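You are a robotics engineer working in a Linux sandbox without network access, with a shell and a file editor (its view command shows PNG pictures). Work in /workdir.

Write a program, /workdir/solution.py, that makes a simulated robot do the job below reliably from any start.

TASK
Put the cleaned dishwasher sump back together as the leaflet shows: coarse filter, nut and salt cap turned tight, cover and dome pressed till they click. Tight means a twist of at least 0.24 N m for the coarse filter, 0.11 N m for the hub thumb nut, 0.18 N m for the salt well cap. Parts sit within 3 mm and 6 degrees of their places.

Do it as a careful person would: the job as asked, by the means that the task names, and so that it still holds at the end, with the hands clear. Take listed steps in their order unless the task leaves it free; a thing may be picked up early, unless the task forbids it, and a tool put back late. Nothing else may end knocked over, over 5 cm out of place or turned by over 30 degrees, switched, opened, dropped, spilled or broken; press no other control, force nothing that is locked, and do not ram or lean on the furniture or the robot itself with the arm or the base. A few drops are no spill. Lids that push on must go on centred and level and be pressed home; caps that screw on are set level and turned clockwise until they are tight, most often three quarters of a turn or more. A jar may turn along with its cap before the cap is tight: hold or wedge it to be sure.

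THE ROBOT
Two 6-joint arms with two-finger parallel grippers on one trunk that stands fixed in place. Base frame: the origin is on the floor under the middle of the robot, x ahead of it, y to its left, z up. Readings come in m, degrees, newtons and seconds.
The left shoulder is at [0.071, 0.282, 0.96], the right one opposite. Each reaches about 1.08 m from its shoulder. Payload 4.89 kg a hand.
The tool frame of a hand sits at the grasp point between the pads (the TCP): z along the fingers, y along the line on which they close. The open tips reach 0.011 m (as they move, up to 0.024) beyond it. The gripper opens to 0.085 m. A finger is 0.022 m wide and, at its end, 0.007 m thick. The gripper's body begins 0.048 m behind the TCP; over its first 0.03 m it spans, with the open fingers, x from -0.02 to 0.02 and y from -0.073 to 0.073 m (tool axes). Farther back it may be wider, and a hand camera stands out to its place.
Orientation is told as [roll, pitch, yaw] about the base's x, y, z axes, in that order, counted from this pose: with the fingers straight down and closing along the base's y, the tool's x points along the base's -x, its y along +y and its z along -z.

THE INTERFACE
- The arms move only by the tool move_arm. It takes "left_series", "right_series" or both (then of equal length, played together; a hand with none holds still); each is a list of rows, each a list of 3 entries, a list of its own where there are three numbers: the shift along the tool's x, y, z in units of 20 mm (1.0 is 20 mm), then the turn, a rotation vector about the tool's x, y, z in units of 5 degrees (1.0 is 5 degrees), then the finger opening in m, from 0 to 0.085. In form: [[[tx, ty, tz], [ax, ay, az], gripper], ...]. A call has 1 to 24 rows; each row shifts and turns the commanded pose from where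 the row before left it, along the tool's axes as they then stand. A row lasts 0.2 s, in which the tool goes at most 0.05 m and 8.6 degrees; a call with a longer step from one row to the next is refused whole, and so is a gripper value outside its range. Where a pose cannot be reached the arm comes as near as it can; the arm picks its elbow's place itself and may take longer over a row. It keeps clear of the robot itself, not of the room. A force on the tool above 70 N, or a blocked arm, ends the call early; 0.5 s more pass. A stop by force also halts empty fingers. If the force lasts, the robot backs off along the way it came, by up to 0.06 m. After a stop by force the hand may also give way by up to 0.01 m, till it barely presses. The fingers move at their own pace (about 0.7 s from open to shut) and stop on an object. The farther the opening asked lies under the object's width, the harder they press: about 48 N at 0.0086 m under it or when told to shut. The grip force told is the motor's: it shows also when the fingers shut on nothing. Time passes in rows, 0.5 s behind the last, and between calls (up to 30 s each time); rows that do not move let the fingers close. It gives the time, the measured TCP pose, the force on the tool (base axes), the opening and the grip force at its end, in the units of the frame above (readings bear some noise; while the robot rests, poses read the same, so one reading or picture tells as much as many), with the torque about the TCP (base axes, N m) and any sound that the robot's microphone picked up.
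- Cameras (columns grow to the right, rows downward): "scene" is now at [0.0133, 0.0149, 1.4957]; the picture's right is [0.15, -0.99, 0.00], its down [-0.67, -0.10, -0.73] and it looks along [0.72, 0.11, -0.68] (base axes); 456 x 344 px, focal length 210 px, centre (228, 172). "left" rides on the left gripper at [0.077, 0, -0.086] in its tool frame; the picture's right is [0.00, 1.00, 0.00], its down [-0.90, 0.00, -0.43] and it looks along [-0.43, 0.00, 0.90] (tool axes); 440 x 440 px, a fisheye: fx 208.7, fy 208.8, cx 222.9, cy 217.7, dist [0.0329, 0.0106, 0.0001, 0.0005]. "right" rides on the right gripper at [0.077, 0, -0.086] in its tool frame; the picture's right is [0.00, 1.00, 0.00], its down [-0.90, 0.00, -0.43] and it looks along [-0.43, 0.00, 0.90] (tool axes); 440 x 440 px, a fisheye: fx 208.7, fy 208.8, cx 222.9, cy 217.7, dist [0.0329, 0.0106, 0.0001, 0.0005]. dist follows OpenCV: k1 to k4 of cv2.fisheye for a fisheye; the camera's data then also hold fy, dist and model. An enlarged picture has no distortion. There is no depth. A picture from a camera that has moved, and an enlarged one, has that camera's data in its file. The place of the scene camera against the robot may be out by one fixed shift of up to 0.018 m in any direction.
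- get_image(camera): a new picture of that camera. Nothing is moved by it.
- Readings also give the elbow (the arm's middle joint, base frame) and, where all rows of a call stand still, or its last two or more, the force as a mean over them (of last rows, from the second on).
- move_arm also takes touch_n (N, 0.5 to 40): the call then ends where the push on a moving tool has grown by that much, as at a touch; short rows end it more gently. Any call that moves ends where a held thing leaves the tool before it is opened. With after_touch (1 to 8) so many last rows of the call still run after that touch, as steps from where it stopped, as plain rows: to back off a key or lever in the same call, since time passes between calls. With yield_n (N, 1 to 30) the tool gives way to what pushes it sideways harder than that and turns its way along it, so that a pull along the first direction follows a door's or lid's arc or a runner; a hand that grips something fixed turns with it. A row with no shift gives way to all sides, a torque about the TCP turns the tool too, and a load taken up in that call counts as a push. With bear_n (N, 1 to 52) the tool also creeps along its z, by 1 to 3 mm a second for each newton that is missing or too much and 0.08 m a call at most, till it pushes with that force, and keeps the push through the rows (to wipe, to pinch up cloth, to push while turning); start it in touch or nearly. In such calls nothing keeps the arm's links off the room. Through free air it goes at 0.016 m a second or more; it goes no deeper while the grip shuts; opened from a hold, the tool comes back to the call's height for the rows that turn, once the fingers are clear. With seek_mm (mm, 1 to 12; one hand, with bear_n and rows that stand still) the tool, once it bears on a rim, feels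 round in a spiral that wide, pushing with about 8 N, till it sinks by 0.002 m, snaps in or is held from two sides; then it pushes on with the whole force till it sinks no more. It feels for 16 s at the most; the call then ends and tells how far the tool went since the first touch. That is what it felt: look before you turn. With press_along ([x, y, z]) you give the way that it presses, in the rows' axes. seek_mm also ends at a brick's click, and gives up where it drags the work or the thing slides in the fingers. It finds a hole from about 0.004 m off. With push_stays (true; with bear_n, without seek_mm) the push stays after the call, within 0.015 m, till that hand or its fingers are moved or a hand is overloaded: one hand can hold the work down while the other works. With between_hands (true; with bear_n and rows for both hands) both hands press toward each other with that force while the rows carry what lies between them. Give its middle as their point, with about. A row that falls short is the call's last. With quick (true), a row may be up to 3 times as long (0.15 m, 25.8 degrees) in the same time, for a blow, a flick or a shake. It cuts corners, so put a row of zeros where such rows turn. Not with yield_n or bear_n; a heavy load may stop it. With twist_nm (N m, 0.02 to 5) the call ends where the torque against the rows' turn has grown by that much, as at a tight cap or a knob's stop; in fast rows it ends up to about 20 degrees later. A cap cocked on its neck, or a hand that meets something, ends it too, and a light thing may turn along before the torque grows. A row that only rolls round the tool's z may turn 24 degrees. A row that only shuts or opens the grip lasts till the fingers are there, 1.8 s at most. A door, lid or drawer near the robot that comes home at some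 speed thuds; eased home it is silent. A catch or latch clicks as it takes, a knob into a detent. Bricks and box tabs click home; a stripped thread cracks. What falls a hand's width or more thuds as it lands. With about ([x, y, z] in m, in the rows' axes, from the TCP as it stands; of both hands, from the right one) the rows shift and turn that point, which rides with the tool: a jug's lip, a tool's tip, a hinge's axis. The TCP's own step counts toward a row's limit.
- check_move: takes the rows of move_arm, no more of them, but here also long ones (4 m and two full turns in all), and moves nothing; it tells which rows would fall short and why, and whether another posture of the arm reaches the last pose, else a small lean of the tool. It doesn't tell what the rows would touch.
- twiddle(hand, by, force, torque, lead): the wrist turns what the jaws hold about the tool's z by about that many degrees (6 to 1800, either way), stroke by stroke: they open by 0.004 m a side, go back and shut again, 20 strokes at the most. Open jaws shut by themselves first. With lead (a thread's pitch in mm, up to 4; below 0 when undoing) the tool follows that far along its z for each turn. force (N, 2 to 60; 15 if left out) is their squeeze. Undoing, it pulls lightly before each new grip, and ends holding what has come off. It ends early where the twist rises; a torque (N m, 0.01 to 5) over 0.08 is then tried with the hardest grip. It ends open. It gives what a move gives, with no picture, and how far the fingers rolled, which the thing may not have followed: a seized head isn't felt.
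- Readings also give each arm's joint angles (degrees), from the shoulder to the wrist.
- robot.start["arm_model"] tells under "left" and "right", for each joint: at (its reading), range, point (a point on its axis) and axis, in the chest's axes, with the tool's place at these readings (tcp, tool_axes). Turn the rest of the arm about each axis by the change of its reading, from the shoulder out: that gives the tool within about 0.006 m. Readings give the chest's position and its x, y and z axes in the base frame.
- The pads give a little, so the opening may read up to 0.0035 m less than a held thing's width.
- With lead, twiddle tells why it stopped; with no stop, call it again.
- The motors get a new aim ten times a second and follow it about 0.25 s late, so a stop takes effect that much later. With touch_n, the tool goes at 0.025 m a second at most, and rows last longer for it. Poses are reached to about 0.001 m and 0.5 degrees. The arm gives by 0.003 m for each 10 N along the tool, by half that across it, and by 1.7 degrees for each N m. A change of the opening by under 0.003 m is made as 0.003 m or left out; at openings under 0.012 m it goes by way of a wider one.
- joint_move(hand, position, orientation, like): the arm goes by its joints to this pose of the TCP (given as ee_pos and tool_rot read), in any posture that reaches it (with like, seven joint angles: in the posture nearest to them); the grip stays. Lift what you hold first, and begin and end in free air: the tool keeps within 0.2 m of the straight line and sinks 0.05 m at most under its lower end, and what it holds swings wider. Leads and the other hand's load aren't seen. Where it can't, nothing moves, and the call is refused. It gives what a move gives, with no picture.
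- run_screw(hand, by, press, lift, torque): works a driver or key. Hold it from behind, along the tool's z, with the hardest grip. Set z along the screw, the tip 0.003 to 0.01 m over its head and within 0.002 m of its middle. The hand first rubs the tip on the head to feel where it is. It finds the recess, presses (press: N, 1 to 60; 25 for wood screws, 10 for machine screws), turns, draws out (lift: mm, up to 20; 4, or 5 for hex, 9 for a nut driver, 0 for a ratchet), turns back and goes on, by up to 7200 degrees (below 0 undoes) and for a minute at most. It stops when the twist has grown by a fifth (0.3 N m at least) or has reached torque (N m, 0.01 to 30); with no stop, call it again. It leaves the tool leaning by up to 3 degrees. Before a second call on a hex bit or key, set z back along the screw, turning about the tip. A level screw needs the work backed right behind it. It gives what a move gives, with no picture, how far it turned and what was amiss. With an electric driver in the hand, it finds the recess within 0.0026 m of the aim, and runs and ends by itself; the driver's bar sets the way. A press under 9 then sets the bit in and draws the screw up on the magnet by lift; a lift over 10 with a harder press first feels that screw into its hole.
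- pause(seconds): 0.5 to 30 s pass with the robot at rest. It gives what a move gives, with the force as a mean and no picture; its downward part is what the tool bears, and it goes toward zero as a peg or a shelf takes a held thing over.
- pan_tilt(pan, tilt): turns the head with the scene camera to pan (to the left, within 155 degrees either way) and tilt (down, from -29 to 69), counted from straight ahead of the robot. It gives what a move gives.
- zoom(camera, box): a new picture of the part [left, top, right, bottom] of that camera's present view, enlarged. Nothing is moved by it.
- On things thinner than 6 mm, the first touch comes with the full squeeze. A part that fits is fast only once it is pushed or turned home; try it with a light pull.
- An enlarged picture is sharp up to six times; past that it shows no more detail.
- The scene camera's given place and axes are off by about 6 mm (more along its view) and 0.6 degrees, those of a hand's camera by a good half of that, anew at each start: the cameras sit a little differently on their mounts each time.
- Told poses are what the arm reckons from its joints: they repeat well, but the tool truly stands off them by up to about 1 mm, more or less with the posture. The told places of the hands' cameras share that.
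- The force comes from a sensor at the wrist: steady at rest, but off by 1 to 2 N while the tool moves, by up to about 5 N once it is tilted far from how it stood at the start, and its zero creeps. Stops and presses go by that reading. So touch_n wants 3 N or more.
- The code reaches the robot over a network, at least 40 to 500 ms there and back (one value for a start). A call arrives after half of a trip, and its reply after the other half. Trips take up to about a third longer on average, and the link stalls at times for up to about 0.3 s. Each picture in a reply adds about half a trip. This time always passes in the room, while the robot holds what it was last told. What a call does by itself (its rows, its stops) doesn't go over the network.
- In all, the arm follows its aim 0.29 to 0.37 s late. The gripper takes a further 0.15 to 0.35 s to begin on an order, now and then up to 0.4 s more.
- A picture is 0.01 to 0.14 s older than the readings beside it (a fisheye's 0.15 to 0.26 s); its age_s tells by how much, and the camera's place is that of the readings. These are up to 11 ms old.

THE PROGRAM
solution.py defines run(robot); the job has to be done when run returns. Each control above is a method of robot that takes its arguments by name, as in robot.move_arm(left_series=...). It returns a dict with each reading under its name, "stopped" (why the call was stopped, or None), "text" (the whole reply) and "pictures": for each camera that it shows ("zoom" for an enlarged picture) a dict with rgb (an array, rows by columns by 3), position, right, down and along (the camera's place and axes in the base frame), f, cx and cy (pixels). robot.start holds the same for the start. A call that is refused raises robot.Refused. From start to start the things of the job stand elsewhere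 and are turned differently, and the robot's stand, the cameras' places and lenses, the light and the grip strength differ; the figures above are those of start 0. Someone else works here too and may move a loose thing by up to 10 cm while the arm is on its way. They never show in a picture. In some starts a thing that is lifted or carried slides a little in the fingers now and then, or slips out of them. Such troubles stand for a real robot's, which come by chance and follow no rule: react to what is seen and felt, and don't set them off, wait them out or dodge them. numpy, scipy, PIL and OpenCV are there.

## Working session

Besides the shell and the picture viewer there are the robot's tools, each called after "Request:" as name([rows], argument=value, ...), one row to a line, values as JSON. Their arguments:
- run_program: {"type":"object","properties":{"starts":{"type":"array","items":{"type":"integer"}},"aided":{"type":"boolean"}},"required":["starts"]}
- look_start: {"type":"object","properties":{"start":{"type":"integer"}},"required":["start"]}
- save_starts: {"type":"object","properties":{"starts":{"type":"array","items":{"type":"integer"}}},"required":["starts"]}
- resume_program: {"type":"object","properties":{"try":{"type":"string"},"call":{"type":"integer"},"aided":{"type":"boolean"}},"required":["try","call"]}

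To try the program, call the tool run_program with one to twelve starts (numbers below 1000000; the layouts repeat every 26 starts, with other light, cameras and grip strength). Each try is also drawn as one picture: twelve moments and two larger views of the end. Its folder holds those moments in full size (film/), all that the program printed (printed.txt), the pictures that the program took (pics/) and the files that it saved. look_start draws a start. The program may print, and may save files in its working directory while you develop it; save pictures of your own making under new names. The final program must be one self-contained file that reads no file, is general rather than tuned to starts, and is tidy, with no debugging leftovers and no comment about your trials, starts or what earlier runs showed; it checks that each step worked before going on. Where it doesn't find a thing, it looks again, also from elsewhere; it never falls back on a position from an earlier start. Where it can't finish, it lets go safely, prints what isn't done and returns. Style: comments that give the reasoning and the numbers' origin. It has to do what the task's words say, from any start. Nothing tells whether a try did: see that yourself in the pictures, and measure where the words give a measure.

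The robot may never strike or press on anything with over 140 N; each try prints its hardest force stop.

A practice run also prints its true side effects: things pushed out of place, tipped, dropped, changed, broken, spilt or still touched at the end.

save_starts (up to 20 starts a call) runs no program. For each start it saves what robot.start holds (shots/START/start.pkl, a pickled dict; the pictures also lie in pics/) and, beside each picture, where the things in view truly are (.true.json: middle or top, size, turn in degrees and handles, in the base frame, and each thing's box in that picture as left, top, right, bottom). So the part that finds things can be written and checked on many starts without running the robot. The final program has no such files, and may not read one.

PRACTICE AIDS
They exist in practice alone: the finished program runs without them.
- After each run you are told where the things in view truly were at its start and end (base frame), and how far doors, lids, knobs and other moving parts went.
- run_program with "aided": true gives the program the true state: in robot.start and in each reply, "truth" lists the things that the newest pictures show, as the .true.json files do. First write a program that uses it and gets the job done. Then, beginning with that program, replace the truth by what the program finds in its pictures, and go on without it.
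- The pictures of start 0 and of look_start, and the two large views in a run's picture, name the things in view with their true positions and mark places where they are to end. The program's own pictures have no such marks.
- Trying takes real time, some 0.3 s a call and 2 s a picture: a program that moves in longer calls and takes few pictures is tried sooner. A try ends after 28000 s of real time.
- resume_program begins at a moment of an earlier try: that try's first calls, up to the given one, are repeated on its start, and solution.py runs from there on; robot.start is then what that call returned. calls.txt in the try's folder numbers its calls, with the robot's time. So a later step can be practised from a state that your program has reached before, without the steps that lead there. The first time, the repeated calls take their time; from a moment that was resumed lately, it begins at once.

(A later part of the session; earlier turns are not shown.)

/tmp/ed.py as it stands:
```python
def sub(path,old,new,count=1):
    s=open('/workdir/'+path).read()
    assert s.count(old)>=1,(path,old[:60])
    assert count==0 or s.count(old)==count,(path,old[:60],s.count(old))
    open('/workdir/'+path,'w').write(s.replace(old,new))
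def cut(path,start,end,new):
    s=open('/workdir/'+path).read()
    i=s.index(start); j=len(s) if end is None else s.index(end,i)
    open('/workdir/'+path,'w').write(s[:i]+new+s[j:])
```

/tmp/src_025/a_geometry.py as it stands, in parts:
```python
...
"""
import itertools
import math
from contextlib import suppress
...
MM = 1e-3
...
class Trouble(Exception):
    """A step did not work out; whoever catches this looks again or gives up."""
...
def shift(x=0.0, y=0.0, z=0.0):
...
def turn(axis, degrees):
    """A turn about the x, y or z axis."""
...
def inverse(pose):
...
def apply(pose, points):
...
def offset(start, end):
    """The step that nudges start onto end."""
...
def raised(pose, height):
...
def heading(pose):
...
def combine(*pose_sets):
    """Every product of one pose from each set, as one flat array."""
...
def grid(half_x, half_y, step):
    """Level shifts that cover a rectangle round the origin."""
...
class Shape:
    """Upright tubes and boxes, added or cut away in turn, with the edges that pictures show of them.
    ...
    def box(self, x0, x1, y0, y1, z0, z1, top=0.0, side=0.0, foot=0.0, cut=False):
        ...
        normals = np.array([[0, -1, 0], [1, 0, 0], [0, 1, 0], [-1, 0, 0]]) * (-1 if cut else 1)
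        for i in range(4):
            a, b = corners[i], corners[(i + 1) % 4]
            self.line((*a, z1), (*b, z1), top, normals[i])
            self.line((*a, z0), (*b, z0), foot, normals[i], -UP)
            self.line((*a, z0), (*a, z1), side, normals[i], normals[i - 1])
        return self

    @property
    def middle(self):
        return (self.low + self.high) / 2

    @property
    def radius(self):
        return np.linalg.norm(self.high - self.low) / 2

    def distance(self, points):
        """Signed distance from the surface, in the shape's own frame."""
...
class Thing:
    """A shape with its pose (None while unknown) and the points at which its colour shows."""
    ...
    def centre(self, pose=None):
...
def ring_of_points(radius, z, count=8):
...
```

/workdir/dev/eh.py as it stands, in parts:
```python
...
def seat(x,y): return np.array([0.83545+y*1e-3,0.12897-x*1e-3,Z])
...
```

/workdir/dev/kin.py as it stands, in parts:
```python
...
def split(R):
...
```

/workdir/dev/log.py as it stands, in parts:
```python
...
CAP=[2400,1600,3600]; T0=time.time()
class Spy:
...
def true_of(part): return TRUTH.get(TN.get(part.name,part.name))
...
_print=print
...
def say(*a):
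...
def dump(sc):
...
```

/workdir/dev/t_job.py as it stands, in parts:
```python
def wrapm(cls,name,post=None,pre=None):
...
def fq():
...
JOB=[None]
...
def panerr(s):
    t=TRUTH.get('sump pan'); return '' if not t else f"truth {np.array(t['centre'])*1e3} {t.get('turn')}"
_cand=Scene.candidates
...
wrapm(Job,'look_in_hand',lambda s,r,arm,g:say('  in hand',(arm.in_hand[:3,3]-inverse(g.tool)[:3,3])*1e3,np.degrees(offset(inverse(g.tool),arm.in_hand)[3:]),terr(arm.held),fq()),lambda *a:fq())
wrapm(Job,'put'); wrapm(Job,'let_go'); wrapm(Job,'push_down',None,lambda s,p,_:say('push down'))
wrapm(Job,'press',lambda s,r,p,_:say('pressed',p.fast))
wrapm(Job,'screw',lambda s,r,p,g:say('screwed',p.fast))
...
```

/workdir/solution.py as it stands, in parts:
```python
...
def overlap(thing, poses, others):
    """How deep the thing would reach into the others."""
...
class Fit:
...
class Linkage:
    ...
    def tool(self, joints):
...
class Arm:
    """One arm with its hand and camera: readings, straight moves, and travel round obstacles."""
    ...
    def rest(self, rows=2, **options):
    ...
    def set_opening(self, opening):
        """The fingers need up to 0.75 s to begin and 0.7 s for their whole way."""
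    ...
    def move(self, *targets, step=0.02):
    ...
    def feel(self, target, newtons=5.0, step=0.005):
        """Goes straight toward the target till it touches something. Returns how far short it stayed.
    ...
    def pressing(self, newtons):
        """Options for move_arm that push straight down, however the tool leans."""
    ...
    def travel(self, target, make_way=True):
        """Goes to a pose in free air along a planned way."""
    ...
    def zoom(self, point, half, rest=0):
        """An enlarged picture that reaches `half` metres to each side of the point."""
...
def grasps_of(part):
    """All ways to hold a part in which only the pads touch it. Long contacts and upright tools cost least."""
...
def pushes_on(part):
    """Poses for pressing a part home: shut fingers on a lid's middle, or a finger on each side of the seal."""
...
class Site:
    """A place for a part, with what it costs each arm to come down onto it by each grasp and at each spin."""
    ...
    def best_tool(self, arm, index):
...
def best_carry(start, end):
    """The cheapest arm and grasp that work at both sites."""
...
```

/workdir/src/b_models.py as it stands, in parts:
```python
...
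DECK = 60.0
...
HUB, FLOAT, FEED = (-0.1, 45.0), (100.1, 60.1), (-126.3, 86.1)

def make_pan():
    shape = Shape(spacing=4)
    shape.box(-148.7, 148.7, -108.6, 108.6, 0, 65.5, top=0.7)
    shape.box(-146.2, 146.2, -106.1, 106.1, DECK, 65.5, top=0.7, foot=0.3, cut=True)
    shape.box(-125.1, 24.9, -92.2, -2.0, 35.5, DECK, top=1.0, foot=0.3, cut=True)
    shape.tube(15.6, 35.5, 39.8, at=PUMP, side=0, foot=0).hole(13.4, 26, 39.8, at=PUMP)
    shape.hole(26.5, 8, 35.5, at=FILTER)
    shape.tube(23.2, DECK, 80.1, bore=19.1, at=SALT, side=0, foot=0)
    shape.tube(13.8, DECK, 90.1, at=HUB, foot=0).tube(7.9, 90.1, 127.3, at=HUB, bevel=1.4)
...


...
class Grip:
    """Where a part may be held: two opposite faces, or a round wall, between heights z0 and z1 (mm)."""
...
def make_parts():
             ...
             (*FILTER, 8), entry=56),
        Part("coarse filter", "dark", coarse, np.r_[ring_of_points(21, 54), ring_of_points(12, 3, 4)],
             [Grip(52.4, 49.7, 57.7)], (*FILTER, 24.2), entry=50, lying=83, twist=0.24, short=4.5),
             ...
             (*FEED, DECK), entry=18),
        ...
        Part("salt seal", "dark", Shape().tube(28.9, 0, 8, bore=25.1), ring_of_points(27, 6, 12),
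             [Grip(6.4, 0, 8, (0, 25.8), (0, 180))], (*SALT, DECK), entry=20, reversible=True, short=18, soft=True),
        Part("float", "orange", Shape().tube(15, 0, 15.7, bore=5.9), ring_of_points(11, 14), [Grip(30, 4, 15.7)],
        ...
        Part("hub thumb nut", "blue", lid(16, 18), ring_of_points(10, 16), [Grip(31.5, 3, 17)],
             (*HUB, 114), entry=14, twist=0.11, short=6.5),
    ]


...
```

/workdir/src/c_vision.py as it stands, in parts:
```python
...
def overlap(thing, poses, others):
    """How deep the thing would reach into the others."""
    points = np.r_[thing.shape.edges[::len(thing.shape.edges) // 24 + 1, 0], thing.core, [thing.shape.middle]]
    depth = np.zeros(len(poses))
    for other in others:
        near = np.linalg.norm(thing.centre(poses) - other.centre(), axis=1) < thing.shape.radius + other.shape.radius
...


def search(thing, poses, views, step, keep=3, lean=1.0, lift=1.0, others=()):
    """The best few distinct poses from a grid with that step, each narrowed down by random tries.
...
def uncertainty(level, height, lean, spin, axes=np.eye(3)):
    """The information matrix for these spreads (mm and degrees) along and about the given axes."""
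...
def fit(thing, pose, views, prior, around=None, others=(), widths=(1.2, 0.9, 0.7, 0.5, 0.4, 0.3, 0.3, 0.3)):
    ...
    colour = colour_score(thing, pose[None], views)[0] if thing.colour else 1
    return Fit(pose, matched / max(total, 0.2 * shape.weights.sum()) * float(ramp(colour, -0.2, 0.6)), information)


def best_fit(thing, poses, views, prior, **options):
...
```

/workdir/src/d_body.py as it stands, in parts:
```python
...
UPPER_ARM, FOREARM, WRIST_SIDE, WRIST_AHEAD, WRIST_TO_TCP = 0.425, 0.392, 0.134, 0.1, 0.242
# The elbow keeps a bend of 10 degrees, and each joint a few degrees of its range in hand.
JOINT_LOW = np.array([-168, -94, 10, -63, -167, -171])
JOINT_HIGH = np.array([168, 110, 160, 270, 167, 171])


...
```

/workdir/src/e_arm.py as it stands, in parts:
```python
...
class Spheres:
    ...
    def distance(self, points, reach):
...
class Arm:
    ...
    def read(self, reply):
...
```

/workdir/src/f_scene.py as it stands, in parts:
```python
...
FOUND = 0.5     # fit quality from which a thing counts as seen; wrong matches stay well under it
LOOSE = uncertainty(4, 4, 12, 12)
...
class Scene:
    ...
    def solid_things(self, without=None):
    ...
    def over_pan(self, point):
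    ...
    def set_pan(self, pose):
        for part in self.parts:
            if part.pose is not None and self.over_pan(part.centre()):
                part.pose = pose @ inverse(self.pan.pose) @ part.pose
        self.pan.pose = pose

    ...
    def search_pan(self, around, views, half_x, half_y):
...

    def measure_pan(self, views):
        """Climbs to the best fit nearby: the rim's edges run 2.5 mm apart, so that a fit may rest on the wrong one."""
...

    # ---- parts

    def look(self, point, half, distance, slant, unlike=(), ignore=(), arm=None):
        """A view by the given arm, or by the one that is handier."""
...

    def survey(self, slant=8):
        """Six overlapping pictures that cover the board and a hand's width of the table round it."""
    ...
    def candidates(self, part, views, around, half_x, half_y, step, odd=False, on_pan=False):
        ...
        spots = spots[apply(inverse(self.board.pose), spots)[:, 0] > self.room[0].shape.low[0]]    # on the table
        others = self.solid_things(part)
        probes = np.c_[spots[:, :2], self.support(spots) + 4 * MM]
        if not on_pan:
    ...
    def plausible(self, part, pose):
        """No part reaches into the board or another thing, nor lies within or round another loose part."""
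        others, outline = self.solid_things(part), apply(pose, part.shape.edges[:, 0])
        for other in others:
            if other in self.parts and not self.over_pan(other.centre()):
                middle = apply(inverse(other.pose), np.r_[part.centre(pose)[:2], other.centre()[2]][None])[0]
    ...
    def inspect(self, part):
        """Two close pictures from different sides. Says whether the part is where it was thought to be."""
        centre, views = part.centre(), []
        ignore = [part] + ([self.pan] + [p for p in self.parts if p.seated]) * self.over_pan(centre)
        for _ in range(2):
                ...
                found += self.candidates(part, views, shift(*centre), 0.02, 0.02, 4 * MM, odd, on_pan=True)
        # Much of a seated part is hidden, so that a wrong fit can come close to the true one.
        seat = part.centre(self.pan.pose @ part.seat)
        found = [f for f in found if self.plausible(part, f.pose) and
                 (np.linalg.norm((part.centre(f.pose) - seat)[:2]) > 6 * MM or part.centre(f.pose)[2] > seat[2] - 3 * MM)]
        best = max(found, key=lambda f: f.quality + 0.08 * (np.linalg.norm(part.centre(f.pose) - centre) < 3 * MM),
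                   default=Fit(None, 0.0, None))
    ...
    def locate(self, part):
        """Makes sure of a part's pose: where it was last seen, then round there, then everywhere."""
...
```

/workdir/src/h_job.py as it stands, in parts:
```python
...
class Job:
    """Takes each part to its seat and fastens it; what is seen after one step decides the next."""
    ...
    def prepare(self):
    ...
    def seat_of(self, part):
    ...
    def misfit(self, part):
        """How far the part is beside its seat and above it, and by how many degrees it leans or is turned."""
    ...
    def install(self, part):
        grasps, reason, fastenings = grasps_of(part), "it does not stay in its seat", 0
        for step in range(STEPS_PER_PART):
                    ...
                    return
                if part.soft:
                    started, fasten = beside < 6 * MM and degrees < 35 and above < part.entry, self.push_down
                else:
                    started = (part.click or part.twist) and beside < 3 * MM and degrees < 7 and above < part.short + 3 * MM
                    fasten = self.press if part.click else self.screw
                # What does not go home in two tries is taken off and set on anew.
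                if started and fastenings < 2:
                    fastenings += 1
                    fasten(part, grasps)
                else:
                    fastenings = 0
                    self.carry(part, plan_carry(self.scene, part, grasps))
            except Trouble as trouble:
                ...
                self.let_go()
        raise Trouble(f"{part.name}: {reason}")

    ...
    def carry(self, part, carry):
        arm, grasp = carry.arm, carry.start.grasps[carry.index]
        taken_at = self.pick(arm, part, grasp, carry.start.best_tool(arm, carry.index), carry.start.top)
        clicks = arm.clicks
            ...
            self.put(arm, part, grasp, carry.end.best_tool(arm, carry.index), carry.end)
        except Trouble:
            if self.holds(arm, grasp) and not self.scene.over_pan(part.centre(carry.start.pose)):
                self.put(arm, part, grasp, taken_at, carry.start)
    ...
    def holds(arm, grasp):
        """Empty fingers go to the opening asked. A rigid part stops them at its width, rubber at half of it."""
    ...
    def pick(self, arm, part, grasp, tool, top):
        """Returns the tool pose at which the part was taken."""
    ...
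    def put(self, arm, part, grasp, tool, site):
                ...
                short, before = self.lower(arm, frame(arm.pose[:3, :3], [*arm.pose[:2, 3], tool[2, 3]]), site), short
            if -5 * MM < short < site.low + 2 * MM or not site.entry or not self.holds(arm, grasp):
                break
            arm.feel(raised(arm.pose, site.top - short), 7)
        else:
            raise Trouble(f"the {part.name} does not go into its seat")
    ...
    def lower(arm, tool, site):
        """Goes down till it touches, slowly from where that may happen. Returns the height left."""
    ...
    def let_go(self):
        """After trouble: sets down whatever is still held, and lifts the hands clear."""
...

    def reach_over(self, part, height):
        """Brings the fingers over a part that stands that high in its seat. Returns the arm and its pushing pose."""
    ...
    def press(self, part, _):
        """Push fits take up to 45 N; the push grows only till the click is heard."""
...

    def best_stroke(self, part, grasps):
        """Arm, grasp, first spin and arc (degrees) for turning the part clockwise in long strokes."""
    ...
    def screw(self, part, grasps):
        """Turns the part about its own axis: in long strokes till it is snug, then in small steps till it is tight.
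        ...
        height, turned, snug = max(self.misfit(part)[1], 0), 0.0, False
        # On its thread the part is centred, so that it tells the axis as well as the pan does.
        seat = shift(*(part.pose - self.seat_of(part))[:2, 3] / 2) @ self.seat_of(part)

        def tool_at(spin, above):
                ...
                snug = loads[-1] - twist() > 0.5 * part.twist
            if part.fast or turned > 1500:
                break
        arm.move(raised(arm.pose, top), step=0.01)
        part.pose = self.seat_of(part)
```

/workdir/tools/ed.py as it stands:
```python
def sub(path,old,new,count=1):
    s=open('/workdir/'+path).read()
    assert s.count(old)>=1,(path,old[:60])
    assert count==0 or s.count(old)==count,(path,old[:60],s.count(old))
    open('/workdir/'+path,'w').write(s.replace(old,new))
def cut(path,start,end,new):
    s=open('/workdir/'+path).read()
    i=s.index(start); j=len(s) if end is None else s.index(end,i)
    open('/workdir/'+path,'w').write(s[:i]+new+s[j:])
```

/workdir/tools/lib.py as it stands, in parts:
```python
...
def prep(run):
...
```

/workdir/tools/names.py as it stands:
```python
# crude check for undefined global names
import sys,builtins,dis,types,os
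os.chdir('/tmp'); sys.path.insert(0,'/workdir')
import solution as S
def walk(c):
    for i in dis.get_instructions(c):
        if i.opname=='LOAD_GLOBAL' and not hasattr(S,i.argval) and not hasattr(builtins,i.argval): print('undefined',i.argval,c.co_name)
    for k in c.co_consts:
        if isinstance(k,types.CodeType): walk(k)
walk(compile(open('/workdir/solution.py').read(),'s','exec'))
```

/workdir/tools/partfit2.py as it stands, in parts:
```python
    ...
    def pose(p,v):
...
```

View /workdir/view/a.png

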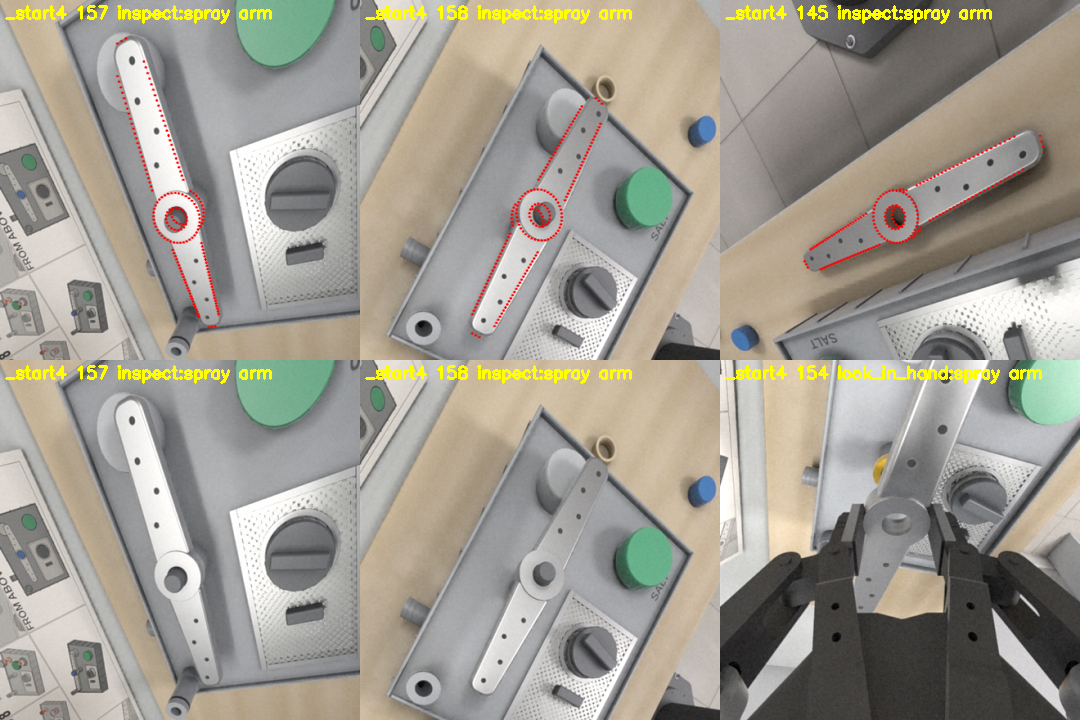

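```bash
cd /workdir; cp -r src /tmp/src_027; python - <<'E'
exec(open('/workdir/tools/ed.py').read())
# --- body
sub('src/d_body.py',"""# The elbow keeps a bend of 10 degrees, and each joint a few degrees of its range in hand.
JOINT_LOW = np.array([-168, -94, 10, -63, -167, -171])
JOINT_HIGH = np.array([168, 110, 160, 270, 167, 171])""","""# The elbow keeps a bend of 10 degrees, and each joint a few degrees of its range in hand.
# From 151 degrees of the fifth joint on, the gripper would meet the wrist.
JOINT_LOW = np.array([-168, -94, 10, -63, -146, -171])
JOINT_HIGH = np.array([168, 110, 160, 270, 146, 171])""")
# --- models
sub('src/b_models.py',"ring_of_points(21, 54)","ring_of_points(24.3, 56)")
sub('src/b_models.py',"(*HUB, 114), entry=14, twist=0.11, short=6.5)","(*HUB, 114), entry=14, twist=0.11, short=13.3)")
# --- vision
sub('src/c_vision.py',"""    points = np.r_[thing.shape.edges[::len(thing.shape.edges) // 24 + 1, 0], thing.core, [thing.shape.middle]]
""","""    points = np.r_[thing.shape.edges[::len(thing.shape.edges) // 24 + 1, 0], thing.core, [thing.shape.middle]]
    points = points[thing.shape.distance(points) < MM]
""")
sub('src/c_vision.py',"matched / max(total, 0.2 * shape.weights.sum())","matched / max(total, min(0.2 * shape.weights.sum(), 60))")
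E
cat > tools/pl.py <<'E'
# local pan fit on the inspect views of seated parts
exec(open('/workdir/tools/lib.py').read())
for run in sys.argv[1:]:
    L,sc,V=prep(run); P={p.name:p for p in sc.parts}; i=0; out=[]
    while i<len(V)-2:
        a,b=V[i],V[i+1]
        if a.d['tag'].startswith('inspect') and a.d['tag']==b.d['tag']:
            p=P[a.d['tag'].split(':')[1]]; nxt=V[i+2].d; sc.pan.pose=a.d['pan']
            for q in sc.parts: q.pose,q.seated=nxt['parts'][q.name]
            if p.pose is not None and np.linalg.norm((p.pose-sc.pan.pose@p.seat)[:2,3])<0.005:
                old=(sc.pan.pose@p.seat)[:2,3]; m=sc.measure_pan([a,b]); new=(m.pose@p.seat)[:2,3]
                out.append(f"{p.name[-6:]} {a.arm.side[0]} q{m.quality:.2f} old{np.round((p.pose[:2,3]-old)*1e3,1)} new{np.round((p.pose[:2,3]-new)*1e3,1)} y{heading(m.pose)-heading(sc.pan.pose):.1f}")
            i+=2
        else: i+=1
    print(run); print('\n'.join(out[:22]))
E
python tools/pl.py 027_start11 > /tmp/a & python tools/pl.py 027_start0 >/tmp/b; wait; paste /tmp/a /tmp/b | column -t -s$'\t'
```

```text
bash: column: command not found
```

```bash
pr -m -t -w 130 /tmp/a /tmp/b
```

```text
027_start11							 027_start0
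 valve l q0.80 old[-0.4	 0.3] new[-1.	0.2] y0.2		  valve l q0.71 old[ 0.2 -0. ] new[ 0.9 -0.3] y0.2
 cover l q0.79 old[0. 0.] new[-0.6 -0.1] y-0.1			  cover l q0.75 old[0. 0.] new[-0.3 -0.2] y-0.0
 cover l q0.78 old[ 0.8 -0. ] new[ 0.1 -0.3] y-0.1		  cover l q0.72 old[-0.3 -0.3] new[-0.1	 0.2] y-0.1
 sieve l q0.66 old[-0.4 -0.6] new[-0.2 -0.1] y0.1		  sieve l q0.64 old[-0.1 -0.5] new[ 0.6 -1.3] y-0.1
filter l q0.76 old[ 0.6 -0.2] new[0.4 0.3] y0.5			 filter l q0.78 old[ 0.1 -1.1] new[ 0.5 -0.7] y-0.2
filter l q0.64 old[0. 0.] new[0.7 1.9] y0.3			 filter l q0.73 old[0.6 0.7] new[-0.3 -0.2] y0.1
filter l q0.78 old[-0.	-0.1] new[ 2.  -1.3] y0.0		 filter l q0.61 old[0. 0.] new[-3.2 -0.8] y0.1
d pipe l q0.63 old[ 0.4 -1.2] new[-1.  -0.8] y-0.1		 filter l q0.68 old[1.3 0.5] new[-1.5  1.8] y-0.1
t seal l q0.65 old[0. 0.] new[ 0.7 -0.6] y0.0			 d pipe r q0.63 old[ 0.6 -0.1] new[ 0.2 -0.5] y0.1
t seal l q0.64 old[0. 0.] new[ 0.2 -0.5] y0.3			 float l q0.69 old[-0.2 -0.6] new[-0.8 -0.1] y0.0
float l q0.75 old[-0.4	0.1] new[-0.2 -1. ] y0.2		 ll cap l q0.78 old[0. 0.] new[-1.6 -0.2] y0.1
ll cap l q0.79 old[0. 0.] new[1.9 0.3] y0.4			 ll cap l q0.61 old[0.9 0.5] new[0.6 2. ] y-0.0
ll cap l q0.62 old[-0.7	 0.3] new[-2.1	1.6] y0.2		 t dome l q0.79 old[3.4 0.6] new[ 0.4 -0.8] y-0.2
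t dome l q0.67 old[0. 0.] new[-1.7  0.2] y-0.0			 t dome l q0.72 old[0. 0.] new[ 1.1 -0.8] y-0.0
t dome r q0.79 old[1.4 1. ] new[0.4 0.6] y-0.1			 t dome l q0.64 old[1.4 0.1] new[ 0.3 -1.5] y-0.1
g ring l q0.64 old[3.1 0.7] new[1.3 0.6] y0.3			 g ring l q0.67 old[1.2 1.1] new[-0.7  0. ] y0.4
g ring l q0.71 old[1.4 0.1] new[-0. -0.] y0.2			 
```

```bash
cd /workdir; python - <<'E'
exec(open('/workdir/tools/ed.py').read())
sub('src/a_geometry.py',"import itertools\n","import copy\nimport itertools\n")
sub('src/a_geometry.py',"""    @property
    def middle(self):""","""    def detail(self, at, radius):
        \"\"\"The same shape with only the edges that lie within radius (m) of the upright line through `at`.\"\"\"
        shape, near = copy.copy(self), np.linalg.norm(self.edges[:, 0, :2] - at, axis=1) < radius
        shape.edges, shape.weights = self.edges[near], self.weights[near]
        shape.walls = [wall for wall in self.walls if np.linalg.norm(wall[0][:2] - at) < radius]
        return shape

    @property
    def middle(self):""")
E
cat > tools/pl.py <<'E'
# seat features in the views of the part before, against the self-centred part that follows
exec(open('/workdir/tools/lib.py').read())
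PAIR={'check valve':'pump cover','salt seal':'salt well cap','float':'float dome','bearing ring':'hub thumb nut'}
for run in sys.argv[1:]:
    L,sc,V=prep(run); P={p.name:p for p in sc.parts}; i=0; S={}; out=[]
    while i<len(V)-2:
        a,b=V[i],V[i+1]
        if a.d['tag'].startswith('inspect') and a.d['tag']==b.d['tag']:
            p=P[a.d['tag'].split(':')[1]]; sc.pan.pose=a.d['pan']; i+=2
            for q in sc.parts: q.pose,q.seated=a.d['parts'][q.name]
            if p.pose is None or np.linalg.norm((p.pose-sc.pan.pose@p.seat)[:2,3])>0.005: continue
            g=search(p,combine(grid(0.006,0.006,0.003),p.pose),[a,b],0.004,keep=1); f=best_fit(p,g+[p.pose],[a,b],LOOSE,others=sc.solid_things(p)); p.pose=f.pose
            if p.name in PAIR:
                t=Thing('',sc.pan.shape.detail(p.seat[:2,3],0.03))
                m=best_fit(t,combine(sc.pan.pose,grid(.0025,.0025,.0025)),[a,b],uncertainty(3,0.5,0.01,0.01),others=sc.solid_things(sc.pan))
                S[PAIR[p.name]]=((m.pose@p.seat)[:2,3],(sc.pan.pose@p.seat)[:2,3],m.quality,a.arm.side[0],(m.pose-sc.pan.pose)[2,3])
            if p.name in S:
                n,o,q,s,dz=S.pop(p.name); c=p.centre()[:2]; out.append(f"{p.name[-4:]} {s}{a.arm.side[0]} q{q:.2f} dz{dz*1e3:.1f} old{np.round((c-o)*1e3,1)} new{np.round((c-n)*1e3,1)}")
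        else: i+=1
    print(run,' | '.join(out))
E
python tools/pl.py 027_start11 027_start1 027_start3 027_start7 > /tmp/a & python tools/pl.py 027_start0 027_start4 027_start10 025_start0 >/tmp/b; wait; cat /tmp/a /tmp/b | tr -s ' '
```

```text
027_start11 over ll q0.87 dz0.8 old[ 0.2 -0.4] new[-0.1 -0.5] | cap ll q0.71 dz0.4 old[ 0. -0.4] new[ 0.1 -0.9] | dome ll q0.77 dz-0.1 old[-0.7 0.3] new[-0.4 -0.8]
027_start1 over ll q0.85 dz0.4 old[0.5 0.2] new[-0.1 -0.5] | dome rr q0.71 dz-0.2 old[-0.3 1.5] new[0.3 0.6]
027_start3 over rr q0.84 dz0.0 old[1.1 1.2] new[0.8 0.2] | dome rr q0.71 dz-0.6 old[-1.6 -1. ] new[-1.2 -0.5] | nut ll q0.47 dz0.0 old[0.6 0.4] new[-1.3 0.7]
027_start7 over ll q0.82 dz-0.2 old[ 0.3 -0.1] new[ 0.2 -0. ] | dome rr q0.78 dz-0.3 old[-1. -0.1] new[-0.3 -0.1]
027_start0 over ll q0.80 dz0.7 old[-0. 0.2] new[0.7 0.1] | dome ll q0.74 dz-0.1 old[ 0. -1.1] new[-0.5 -0.5]
027_start4 over ll q0.86 dz0.2 old[ 0.1 -0.4] new[ 0.5 -0.1] | dome ll q0.74 dz-0.2 old[-1.4 -1.4] new[-2.1 -1.2]
027_start10 over ll q0.84 dz-0.2 old[-0.3 0.1] new[ 0. -0.6] | dome rl q0.73 dz0.4 old[-1.5 -0.7] new[ 0.2 -0.2]
025_start0 over ll q0.85 dz0.7 old[-0.3 1.2] new[0.1 0.6] | cap ll q0.77 dz0.6 old[0.6 0.2] new[1. 0.2] | dome rl q0.68 dz-0.6 old[ 0.4 -0.7] new[ 0.3 -0.5]
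```

```bash
cd /workdir; python - <<'E'
exec(open('/workdir/tools/ed.py').read())
sub('src/a_geometry.py',"import copy\n","")
cut('src/a_geometry.py',"    def detail(self, at, radius):","    @property\n    def middle","")
cut('src/b_models.py',"def make_pan():","    shape.box(-125.1",'''def make_pan(rim=1.0, spacing=4):
    shape = Shape(spacing)
    shape.box(-148.7, 148.7, -108.6, 108.6, 0, 65.5, top=0.7 * rim)
    shape.box(-146.2, 146.2, -106.1, 106.1, DECK, 65.5, top=0.7 * rim, foot=0.3 * rim, cut=True)
''')
sub('src/b_models.py',"entry=20, reversible=True, short=18, soft=True","entry=21, reversible=True, short=20, soft=True")
# scene
sub('src/f_scene.py',"""            if part.pose is not None and self.over_pan(part.centre()):
                part.pose = pose""","""            if part.seated:
                part.pose = pose""")
cut('src/f_scene.py',"    def measure_pan(self, views):","    # ---- parts",'''    def measure_pan(self, shape, views):
        """Climbs to the best fit nearby: edges run as little as 2.5 mm apart, so a fit may rest on the wrong one."""
        best = Fit(self.pan.pose, 0.0, None)
        for _ in range(4):
            before = best
            best = best_fit(Thing("", shape), combine(before.pose, grid(0.0025, 0.0025, 0.0025)), views,
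                            uncertainty(3, 0.5, 0.01, 0.5), others=self.solid_things(self.pan))
            if np.linalg.norm(offset(before.pose, best.pose)[:3]) < 1.5 * MM:
                break
        return Fit(shift(*best.pose[:2, 3], self.pan.pose[2, 3]) @ turn("z", heading(best.pose)), best.quality, None)

    def locate_pan(self):
        """Makes sure of the pan's place from wide pictures, which are good to about a millimetre."""
        views = []
        for attempt in range(5):
            half, distance = (0.16, 0.3) if attempt < 2 else (0.26, 0.4)
            views.append(self.look(self.pan.centre(), half, distance, 18, views, self.solid_things()))
            if attempt >= 2:
                found = self.search_pan(self.pan.pose, views[2:], 0.13, 0.13)
                if found.quality > 0.8 * FOUND:
                    self.set_pan(shift(*found.pose[:2, 3], self.pan.pose[2, 3]) @ turn("z", heading(found.pose)))
            seen = self.measure_pan(self.pan.shape, views)
            # One picture is enough to confirm the place, but not to change it.
            moved = np.ptp(apply(np.array([seen.pose, self.pan.pose]), self.pan.core), axis=0).max() > 2 * MM
            if seen.quality > 0.85 * FOUND and (attempt or not moved):
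                if moved or attempt >= 2:
                    self.set_pan(seen.pose)
                return
        raise Trouble("the pan is not to be seen")

    def locate_seat(self, part, arm):
        """Screwing drags the pan by a millimetre or two, so each seat is measured anew by the arm that fills it."""
        fittings = make_pan(rim=0, spacing=2).shape
        for _ in range(2):
            before, mouth = self.pan.pose, raised(self.pan.pose @ part.seat, part.entry)[:3, 3]
            seen = self.measure_pan(fittings, self.close_views(mouth, 0.06, 0.2, self.solid_things(), arm))
            if seen.quality > FOUND:
                return self.set_pan(seen.pose)
            self.locate_pan()
            if self.pan.pose is before:
                return None     # the seat is hidden by what sits in it already

''')
sub('src/f_scene.py',"    def survey(self, slant=8):",'''    def close_views(self, point, half, distance, ignore, arm=None):
        """Two pictures of one camera from different sides."""
        first = self.look(point, half, distance, 24, (), ignore, arm)
        return [first, self.look(point, half, distance, 24, [first], ignore, first.arm)]

    def survey(self, slant=8):''')
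cut('src/f_scene.py',"        centre, views = part.centre(), []\n","        others = self.solid_things(part)\n        guesses = search(part, combine(grid(0.006",'''        centre = part.centre()
        ignore = [part] + ([self.pan] + [p for p in self.parts if p.seated]) * self.over_pan(centre)
        views = self.close_views(centre, part.shape.radius + 0.02, max(0.2, 2.4 * part.shape.radius), ignore)
''')
sub('src/f_scene.py',"""        others, outline = self.solid_things(part), apply(pose, part.shape.edges[:, 0])
        for other in others:
            if other in self.parts and not""","""        away = part.centre(pose) - part.centre(self.pan.pose @ part.seat)
        if np.linalg.norm(away[:2]) < 6 * MM:
            # Much of a seated part is hidden, so that a wrong fit, sunk into the seat, can come close to the true one.
            return away[2] > -3 * MM
        others, outline = self.solid_things(part), apply(pose, part.shape.edges[:, 0])
        for other in others:
            if other in self.parts and not""")
sub('src/f_scene.py',"""        return overlap(part, pose[None], others)[0] < 4 * MM and self.room[0].distance(outline, 0.0).min() > -3 * MM \\
            and self.board.distance(outline, 0.0).min() > -3 * MM
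""","""        return overlap(part, pose[None], others)[0] < 4 * MM \\
            and min(thing.distance(outline, 0.0).min() for thing in [self.board] + self.room) > -3 * MM
""")
cut('src/f_scene.py',"        # Much of a seated part is hidden, so that a wrong fit can come close to the true one.\n","        best = max(found, key=lambda f: f.quality + 0.08",'''        seat, found = part.centre(self.pan.pose @ part.seat), [f for f in found if self.plausible(part, f.pose)]
''')
# job
cut('src/h_job.py',"        grasps, reason, fastenings = grasps_of(part)","                if part.soft:",'''        grasps, reason, fastenings = grasps_of(part), None, 0
        for _ in range(STEPS_PER_PART):
            try:
                if reason:
                    self.scene.locate_pan()
                self.scene.locate(part)
                reason, (beside, above, degrees) = None, self.misfit(part)
                # A part that is not down in its seat stands 3 mm too high, and the seats leave under 2 mm of play sideways.
                if beside < 4.5 * MM and abs(above) < 2.2 * MM and degrees < 4.5 and part.fast:
                    part.seated = True
                    return
''')
cut('src/h_job.py',"                if part.soft:","                else:\n                    fastenings = 0",'''                if part.soft:
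                    started = beside < 6 * MM and degrees < 35 and above < part.entry
                else:
                    started = (part.click or part.twist) and beside < 4.5 * MM and degrees < 7 and above < part.short + 3 * MM
                # What does not go home in two tries is taken off and set on anew.
                if started and fastenings < 2:
                    fastenings += 1
                    self.screw(part, grasps) if part.twist else self.press(part)
''')
sub('src/h_job.py','raise Trouble(f"{part.name}: {reason}")','''raise Trouble(reason or f"the {part.name} does not stay in its seat")''')
cut('src/h_job.py',"        taken_at = self.pick(","        except Trouble:\n            if self.holds",'''        take, leave = carry.start.best_tool(arm, carry.index), carry.end.best_tool(arm, carry.index)
        part.pose = take @ inverse(grasp.tool)      # the same pose but for the part's symmetry
        if carry.end.entry:
            leave = inverse(self.scene.pan.pose) @ leave
            self.scene.locate_seat(part, arm)
            leave = self.scene.pan.pose @ leave
        taken_at, clicks = self.pick(arm, part, grasp, take, carry.start.top), arm.clicks
        try:
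            self.put(arm, part, grasp, leave, carry.end)
''')
sub('src/h_job.py',"""            if -5 * MM < short < site.low + 2 * MM or not site.entry or not self.holds(arm, grasp):
                break
            arm.feel(raised(arm.pose, site.top - short), 7)
""","""            if short < site.low + 2 * MM or not site.entry or not self.holds(arm, grasp):
                break
            if arm.feel(raised(arm.pose, site.top - short), 7, step=0.003) > 3 * MM:
                break   # its thread has caught it
""")
cut('src/h_job.py',"    def reach_over(self, part, height):","    def best_stroke",'''    def press(self, part):
        """Push fits take up to 45 N; the push grows only till the click is heard or the seal is down."""
        _, above, degrees = self.misfit(part)
        height = max(above, 0) + part.shape.radius * math.sin(math.radians(degrees)) + 2 * MM
        site = Site(self.scene, part, self.seat_of(part), pushes_on(part), entry=height)
        costs = {arm: site.costs[arm].min(1) + [push.cost for push in site.grasps] + 0.5 * arm.parked for arm in site.costs}
        arm = min(costs, key=lambda a: costs[a].min())
        if not np.isfinite(costs[arm].min()):
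            raise Trouble(f"no finger reaches the {part.name}")
        index, clicks = costs[arm].argmin(), arm.clicks
        arm.opening, tool = site.grasps[index].width, site.best_tool(arm, index)
        arm.travel(raised(tool, site.top))
        if abs(self.lower(arm, tool, site)) < height + 3 * MM:
            for newtons in (15, 28, 40, 52):
                if arm.clicks == clicks and (part.click or arm.pose[2, 3] > tool[2, 3] + MM):
                    arm.rest(8, **arm.pressing(newtons))
        part.fast |= arm.clicks > clicks
        arm.move(raised(tool, site.top), step=0.01)
        part.pose = self.seat_of(part)

''')
sub('src/h_job.py',"""        # On its thread the part is centred, so that it tells the axis as well as the pan does.
        seat = shift(*(part.pose - self.seat_of(part))[:2, 3] / 2) @ self.seat_of(part)
""","""        # On its thread the part is centred, so that it tells where the axis is.
        seat = shift(*(part.centre() - part.centre(self.seat_of(part)))[:2]) @ self.seat_of(part)
""")
sub('src/h_job.py',"if part.fast or turned > 1500:","if part.fast or turned > 2500:")
sub('src/h_job.py',"""        arm.move(raised(arm.pose, top), step=0.01)
        part.pose = self.seat_of(part)""","""        arm.move(raised(arm.pose, top), step=0.01)
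        part.pose = raised(seat, height)""")
# dev
sub('dev/t_job.py',"; wrapm(Job,'push_down',None,lambda s,p,_:say('push down'))","\nwrapm(Scene,'locate_seat',lambda s,r,p,a:say('  seat',a.side,offset(PB[0],s.pan.pose)[[0,1,5]]*[1e3,1e3,57.3],max(fq()),panerr(s)),lambda s,*a:(fq(),PB.__setitem__(0,s.pan.pose)))\nPB=[0]")
sub('dev/t_job.py',"lambda s,r,p,_:say('pressed',p.fast)","lambda s,r,p:say('pressed',p.fast)")
sub('dev/t_job.py',"{t.get('turn')}","{t.get('yaw')}")
E
cat > dev/x1.py <<'E'

def probe(job,seal):
    sc=job.scene; sc.locate(seal); grasps=grasps_of(seal); site=Site(sc,seal,seal.pose,grasps); c=best_carry(site,site); arm=c.arm; tool=site.best_tool(arm,c.index)
    arm.opening=0.068; arm.travel(raised(tool,site.top)); arm.feel(raised(tool,0.013),4); arm.feel(tool,4,step=0.003)
    for o in (0.0565,0.053,0.049,0.044):
        arm.set_opening(o); arm.zoom(seal.centre(),0.045,rest=1); say('probe',o,arm.gap,arm.squeeze,true_of(seal))
    arm.set_opening(0.068); arm.move(raised(tool,site.top),step=0.012)
def run(robot):
    job=JOB[0]=Job(Spy(robot)); sc=job.scene; P={p.name:p for p in sc.parts}; seal=P['salt seal']
    try:
        job.prepare()
        if seal.centre()[1]>-0.2:
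            seal.grips=[Grip(57.8,0,8)]; seal.short=0.009
            probe(job,seal)
            so=Arm.set_opening
            Arm.set_opening=lambda s,o: so(s,0.0545 if o==0 else o)
            h=Job.holds
            Job.holds=staticmethod(lambda arm,g: arm.held is not None if arm.held is seal else h(arm,g))
        for n in ('salt seal','bearing ring','spray arm','hub thumb nut'):
            p=P[n]
            try: job.install(p)
            except RuntimeError: raise
            except Exception as e:
                if not isinstance(e,Trouble): say(traceback.format_exc()); job.let_go()
                _print('FAILED',p.name); p.seated=p.pose is not None and sc.over_pan(p.centre())
        say('ALL DONE')
    except Exception: say(traceback.format_exc()); _print('FAILED')
    finally: dump(sc)
STEPS_PER_PART=4; CAP[0]=1150; MAXT[0]=8
E
cat > mk <<'E'
#!/bin/bash
cd /workdir; F=""; for a in "$@"; do F="$F dev/$a.py"; done; cat src/[a-z]_*.py dev/log.py $F > solution.py; python -m py_compile solution.py && python tools/names.py
E
./mk t_job x1; cat tools/p1.py | head -30
```

```text
exec(open('/workdir/tools/lib.py').read())
def truth_scene(n):
    sc=Scene(FakeRobot(n)); T={}
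    for f in glob.glob(f'/workdir/shots/{n}/pics/*.true.json'):
        for x in json.load(open(f))['things']: T[x['name']]=x
    stand={0:(.87,.13),2:(.87,-.07),4:(.82,.13),5:(.867,.096),6:(.82,-.02),9:(.87,.13),10:(.87,.08),11:(.87,.08)}.get(n,(.82,.03))
    b=shift(*stand,.749); sc.screen.pose=b@SCREEN_NEAR; sc.set_board(b); sc.holder.pose=b@shift(.041,-.212)
    t=T['sump pan']; sc.pan.pose=shift(*t['centre'][:2],.749)@turn('z',t['yaw'])@shift(*-sc.pan.shape.middle[:2])
    for p in sc.parts:
        t=T.get(TN.get(p.name,p.name))
        if t: p.pose=shift(*t['centre'])@turn('z',t['yaw'])@turn('y',t['tilt'])@shift(*-p.shape.middle)
    for a in sc.arms: a.calibrated=True
    return sc
def gdesc(g,part):
    z=g.tool[:3,2]; return f"pitch {angle_between(z,-UP):.0f} w{g.width*1e3:.0f} c{g.cost:.1f} tipz {(g.tool[:3,3]+z*tip_reach(g.width))[2]*1e3:.1f}"
if __name__=='__main__':
  for n in map(int,sys.argv[1:]):
    sc=truth_scene(n); print('== layout',n)
    for p in sc.parts:
        if p.pose is None: print(p.name,'unseen'); p.pose=sc.pan.pose@p.seat; p.seated=True; continue
        G=grasps_of(p); t0=time.time(); out=[]
        for k in range(4):
            try: c=plan_carry(sc,p,G)
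            except Trouble as e: out.append(str(e)); break
            out.append(f"{c.arm.side[0]} {c.cost:.1f} {gdesc(G[c.index],p)}"+('' if c.end.entry else f" -> {pp(c.end.pose)}")); p.pose=c.end.pose
            if c.end.entry: break
        p.pose=sc.pan.pose@p.seat; p.seated=True
        print(f"{p.name:14s} n{len(G)} {time.time()-t0:.1f}s",' | '.join(out))
```

```bash
cd /workdir && ls && wc -l src/*.py dev/*.py && cat mk && cat dev/x1.py
```

```text
__pycache__
dev
mk
pics
runs
shots
solution.py
src
start0
tools
view
   246 src/a_geometry.py
   161 src/b_models.py
   319 src/c_vision.py
   102 src/d_body.py
   326 src/e_arm.py
   404 src/f_scene.py
   153 src/g_grasps.py
   306 src/h_job.py
    15 src/i_run.py
    55 dev/base.py
    20 dev/e1.py
    16 dev/e2.py
    12 dev/e3.py
    28 dev/e4.py
    46 dev/e5.py
    31 dev/e6.py
    20 dev/e7.py
    37 dev/eh.py
   104 dev/kin.py
    47 dev/log.py
    10 dev/t_cal.py
    13 dev/t_fing.py
    67 dev/t_job.py
    27 dev/t_room.py
    11 dev/t_scr.py
    18 dev/t_survey.py
    29 dev/x1.py
  2623 total
#!/bin/bash
cd /workdir; F=""; for a in "$@"; do F="$F dev/$a.py"; done; cat src/[a-z]_*.py dev/log.py $F > solution.py; python -m py_compile solution.py && python tools/names.py

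def probe(job,seal):
    sc=job.scene; sc.locate(seal); grasps=grasps_of(seal); site=Site(sc,seal,seal.pose,grasps); c=best_carry(site,site); arm=c.arm; tool=site.best_tool(arm,c.index)
    arm.opening=0.068; arm.travel(raised(tool,site.top)); arm.feel(raised(tool,0.013),4); arm.feel(tool,4,step=0.003)
    for o in (0.0565,0.053,0.049,0.044):
        arm.set_opening(o); arm.zoom(seal.centre(),0.045,rest=1); say('probe',o,arm.gap,arm.squeeze,true_of(seal))
    arm.set_opening(0.068); arm.move(raised(tool,site.top),step=0.012)
def run(robot):
    job=JOB[0]=Job(Spy(robot)); sc=job.scene; P={p.name:p for p in sc.parts}; seal=P['salt seal']
    try:
        job.prepare()
        if seal.centre()[1]>-0.2:
            seal.grips=[Grip(57.8,0,8)]; seal.short=0.009
            probe(job,seal)
            so=Arm.set_opening
            Arm.set_opening=lambda s,o: so(s,0.0545 if o==0 else o)
            h=Job.holds
            Job.holds=staticmethod(lambda arm,g: arm.held is not None if arm.held is seal else h(arm,g))
        for n in ('salt seal','bearing ring','spray arm','hub thumb nut'):
            p=P[n]
            try: job.install(p)
            except RuntimeError: raise
            except Exception as e:
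                if not isinstance(e,Trouble): say(traceback.format_exc()); job.let_go()
                _print('FAILED',p.name); p.seated=p.pose is not None and sc.over_pan(p.centre())
        say('ALL DONE')
    except Exception: say(traceback.format_exc()); _print('FAILED')
    finally: dump(sc)
STEPS_PER_PART=4; CAP[0]=1150; MAXT[0]=8
```

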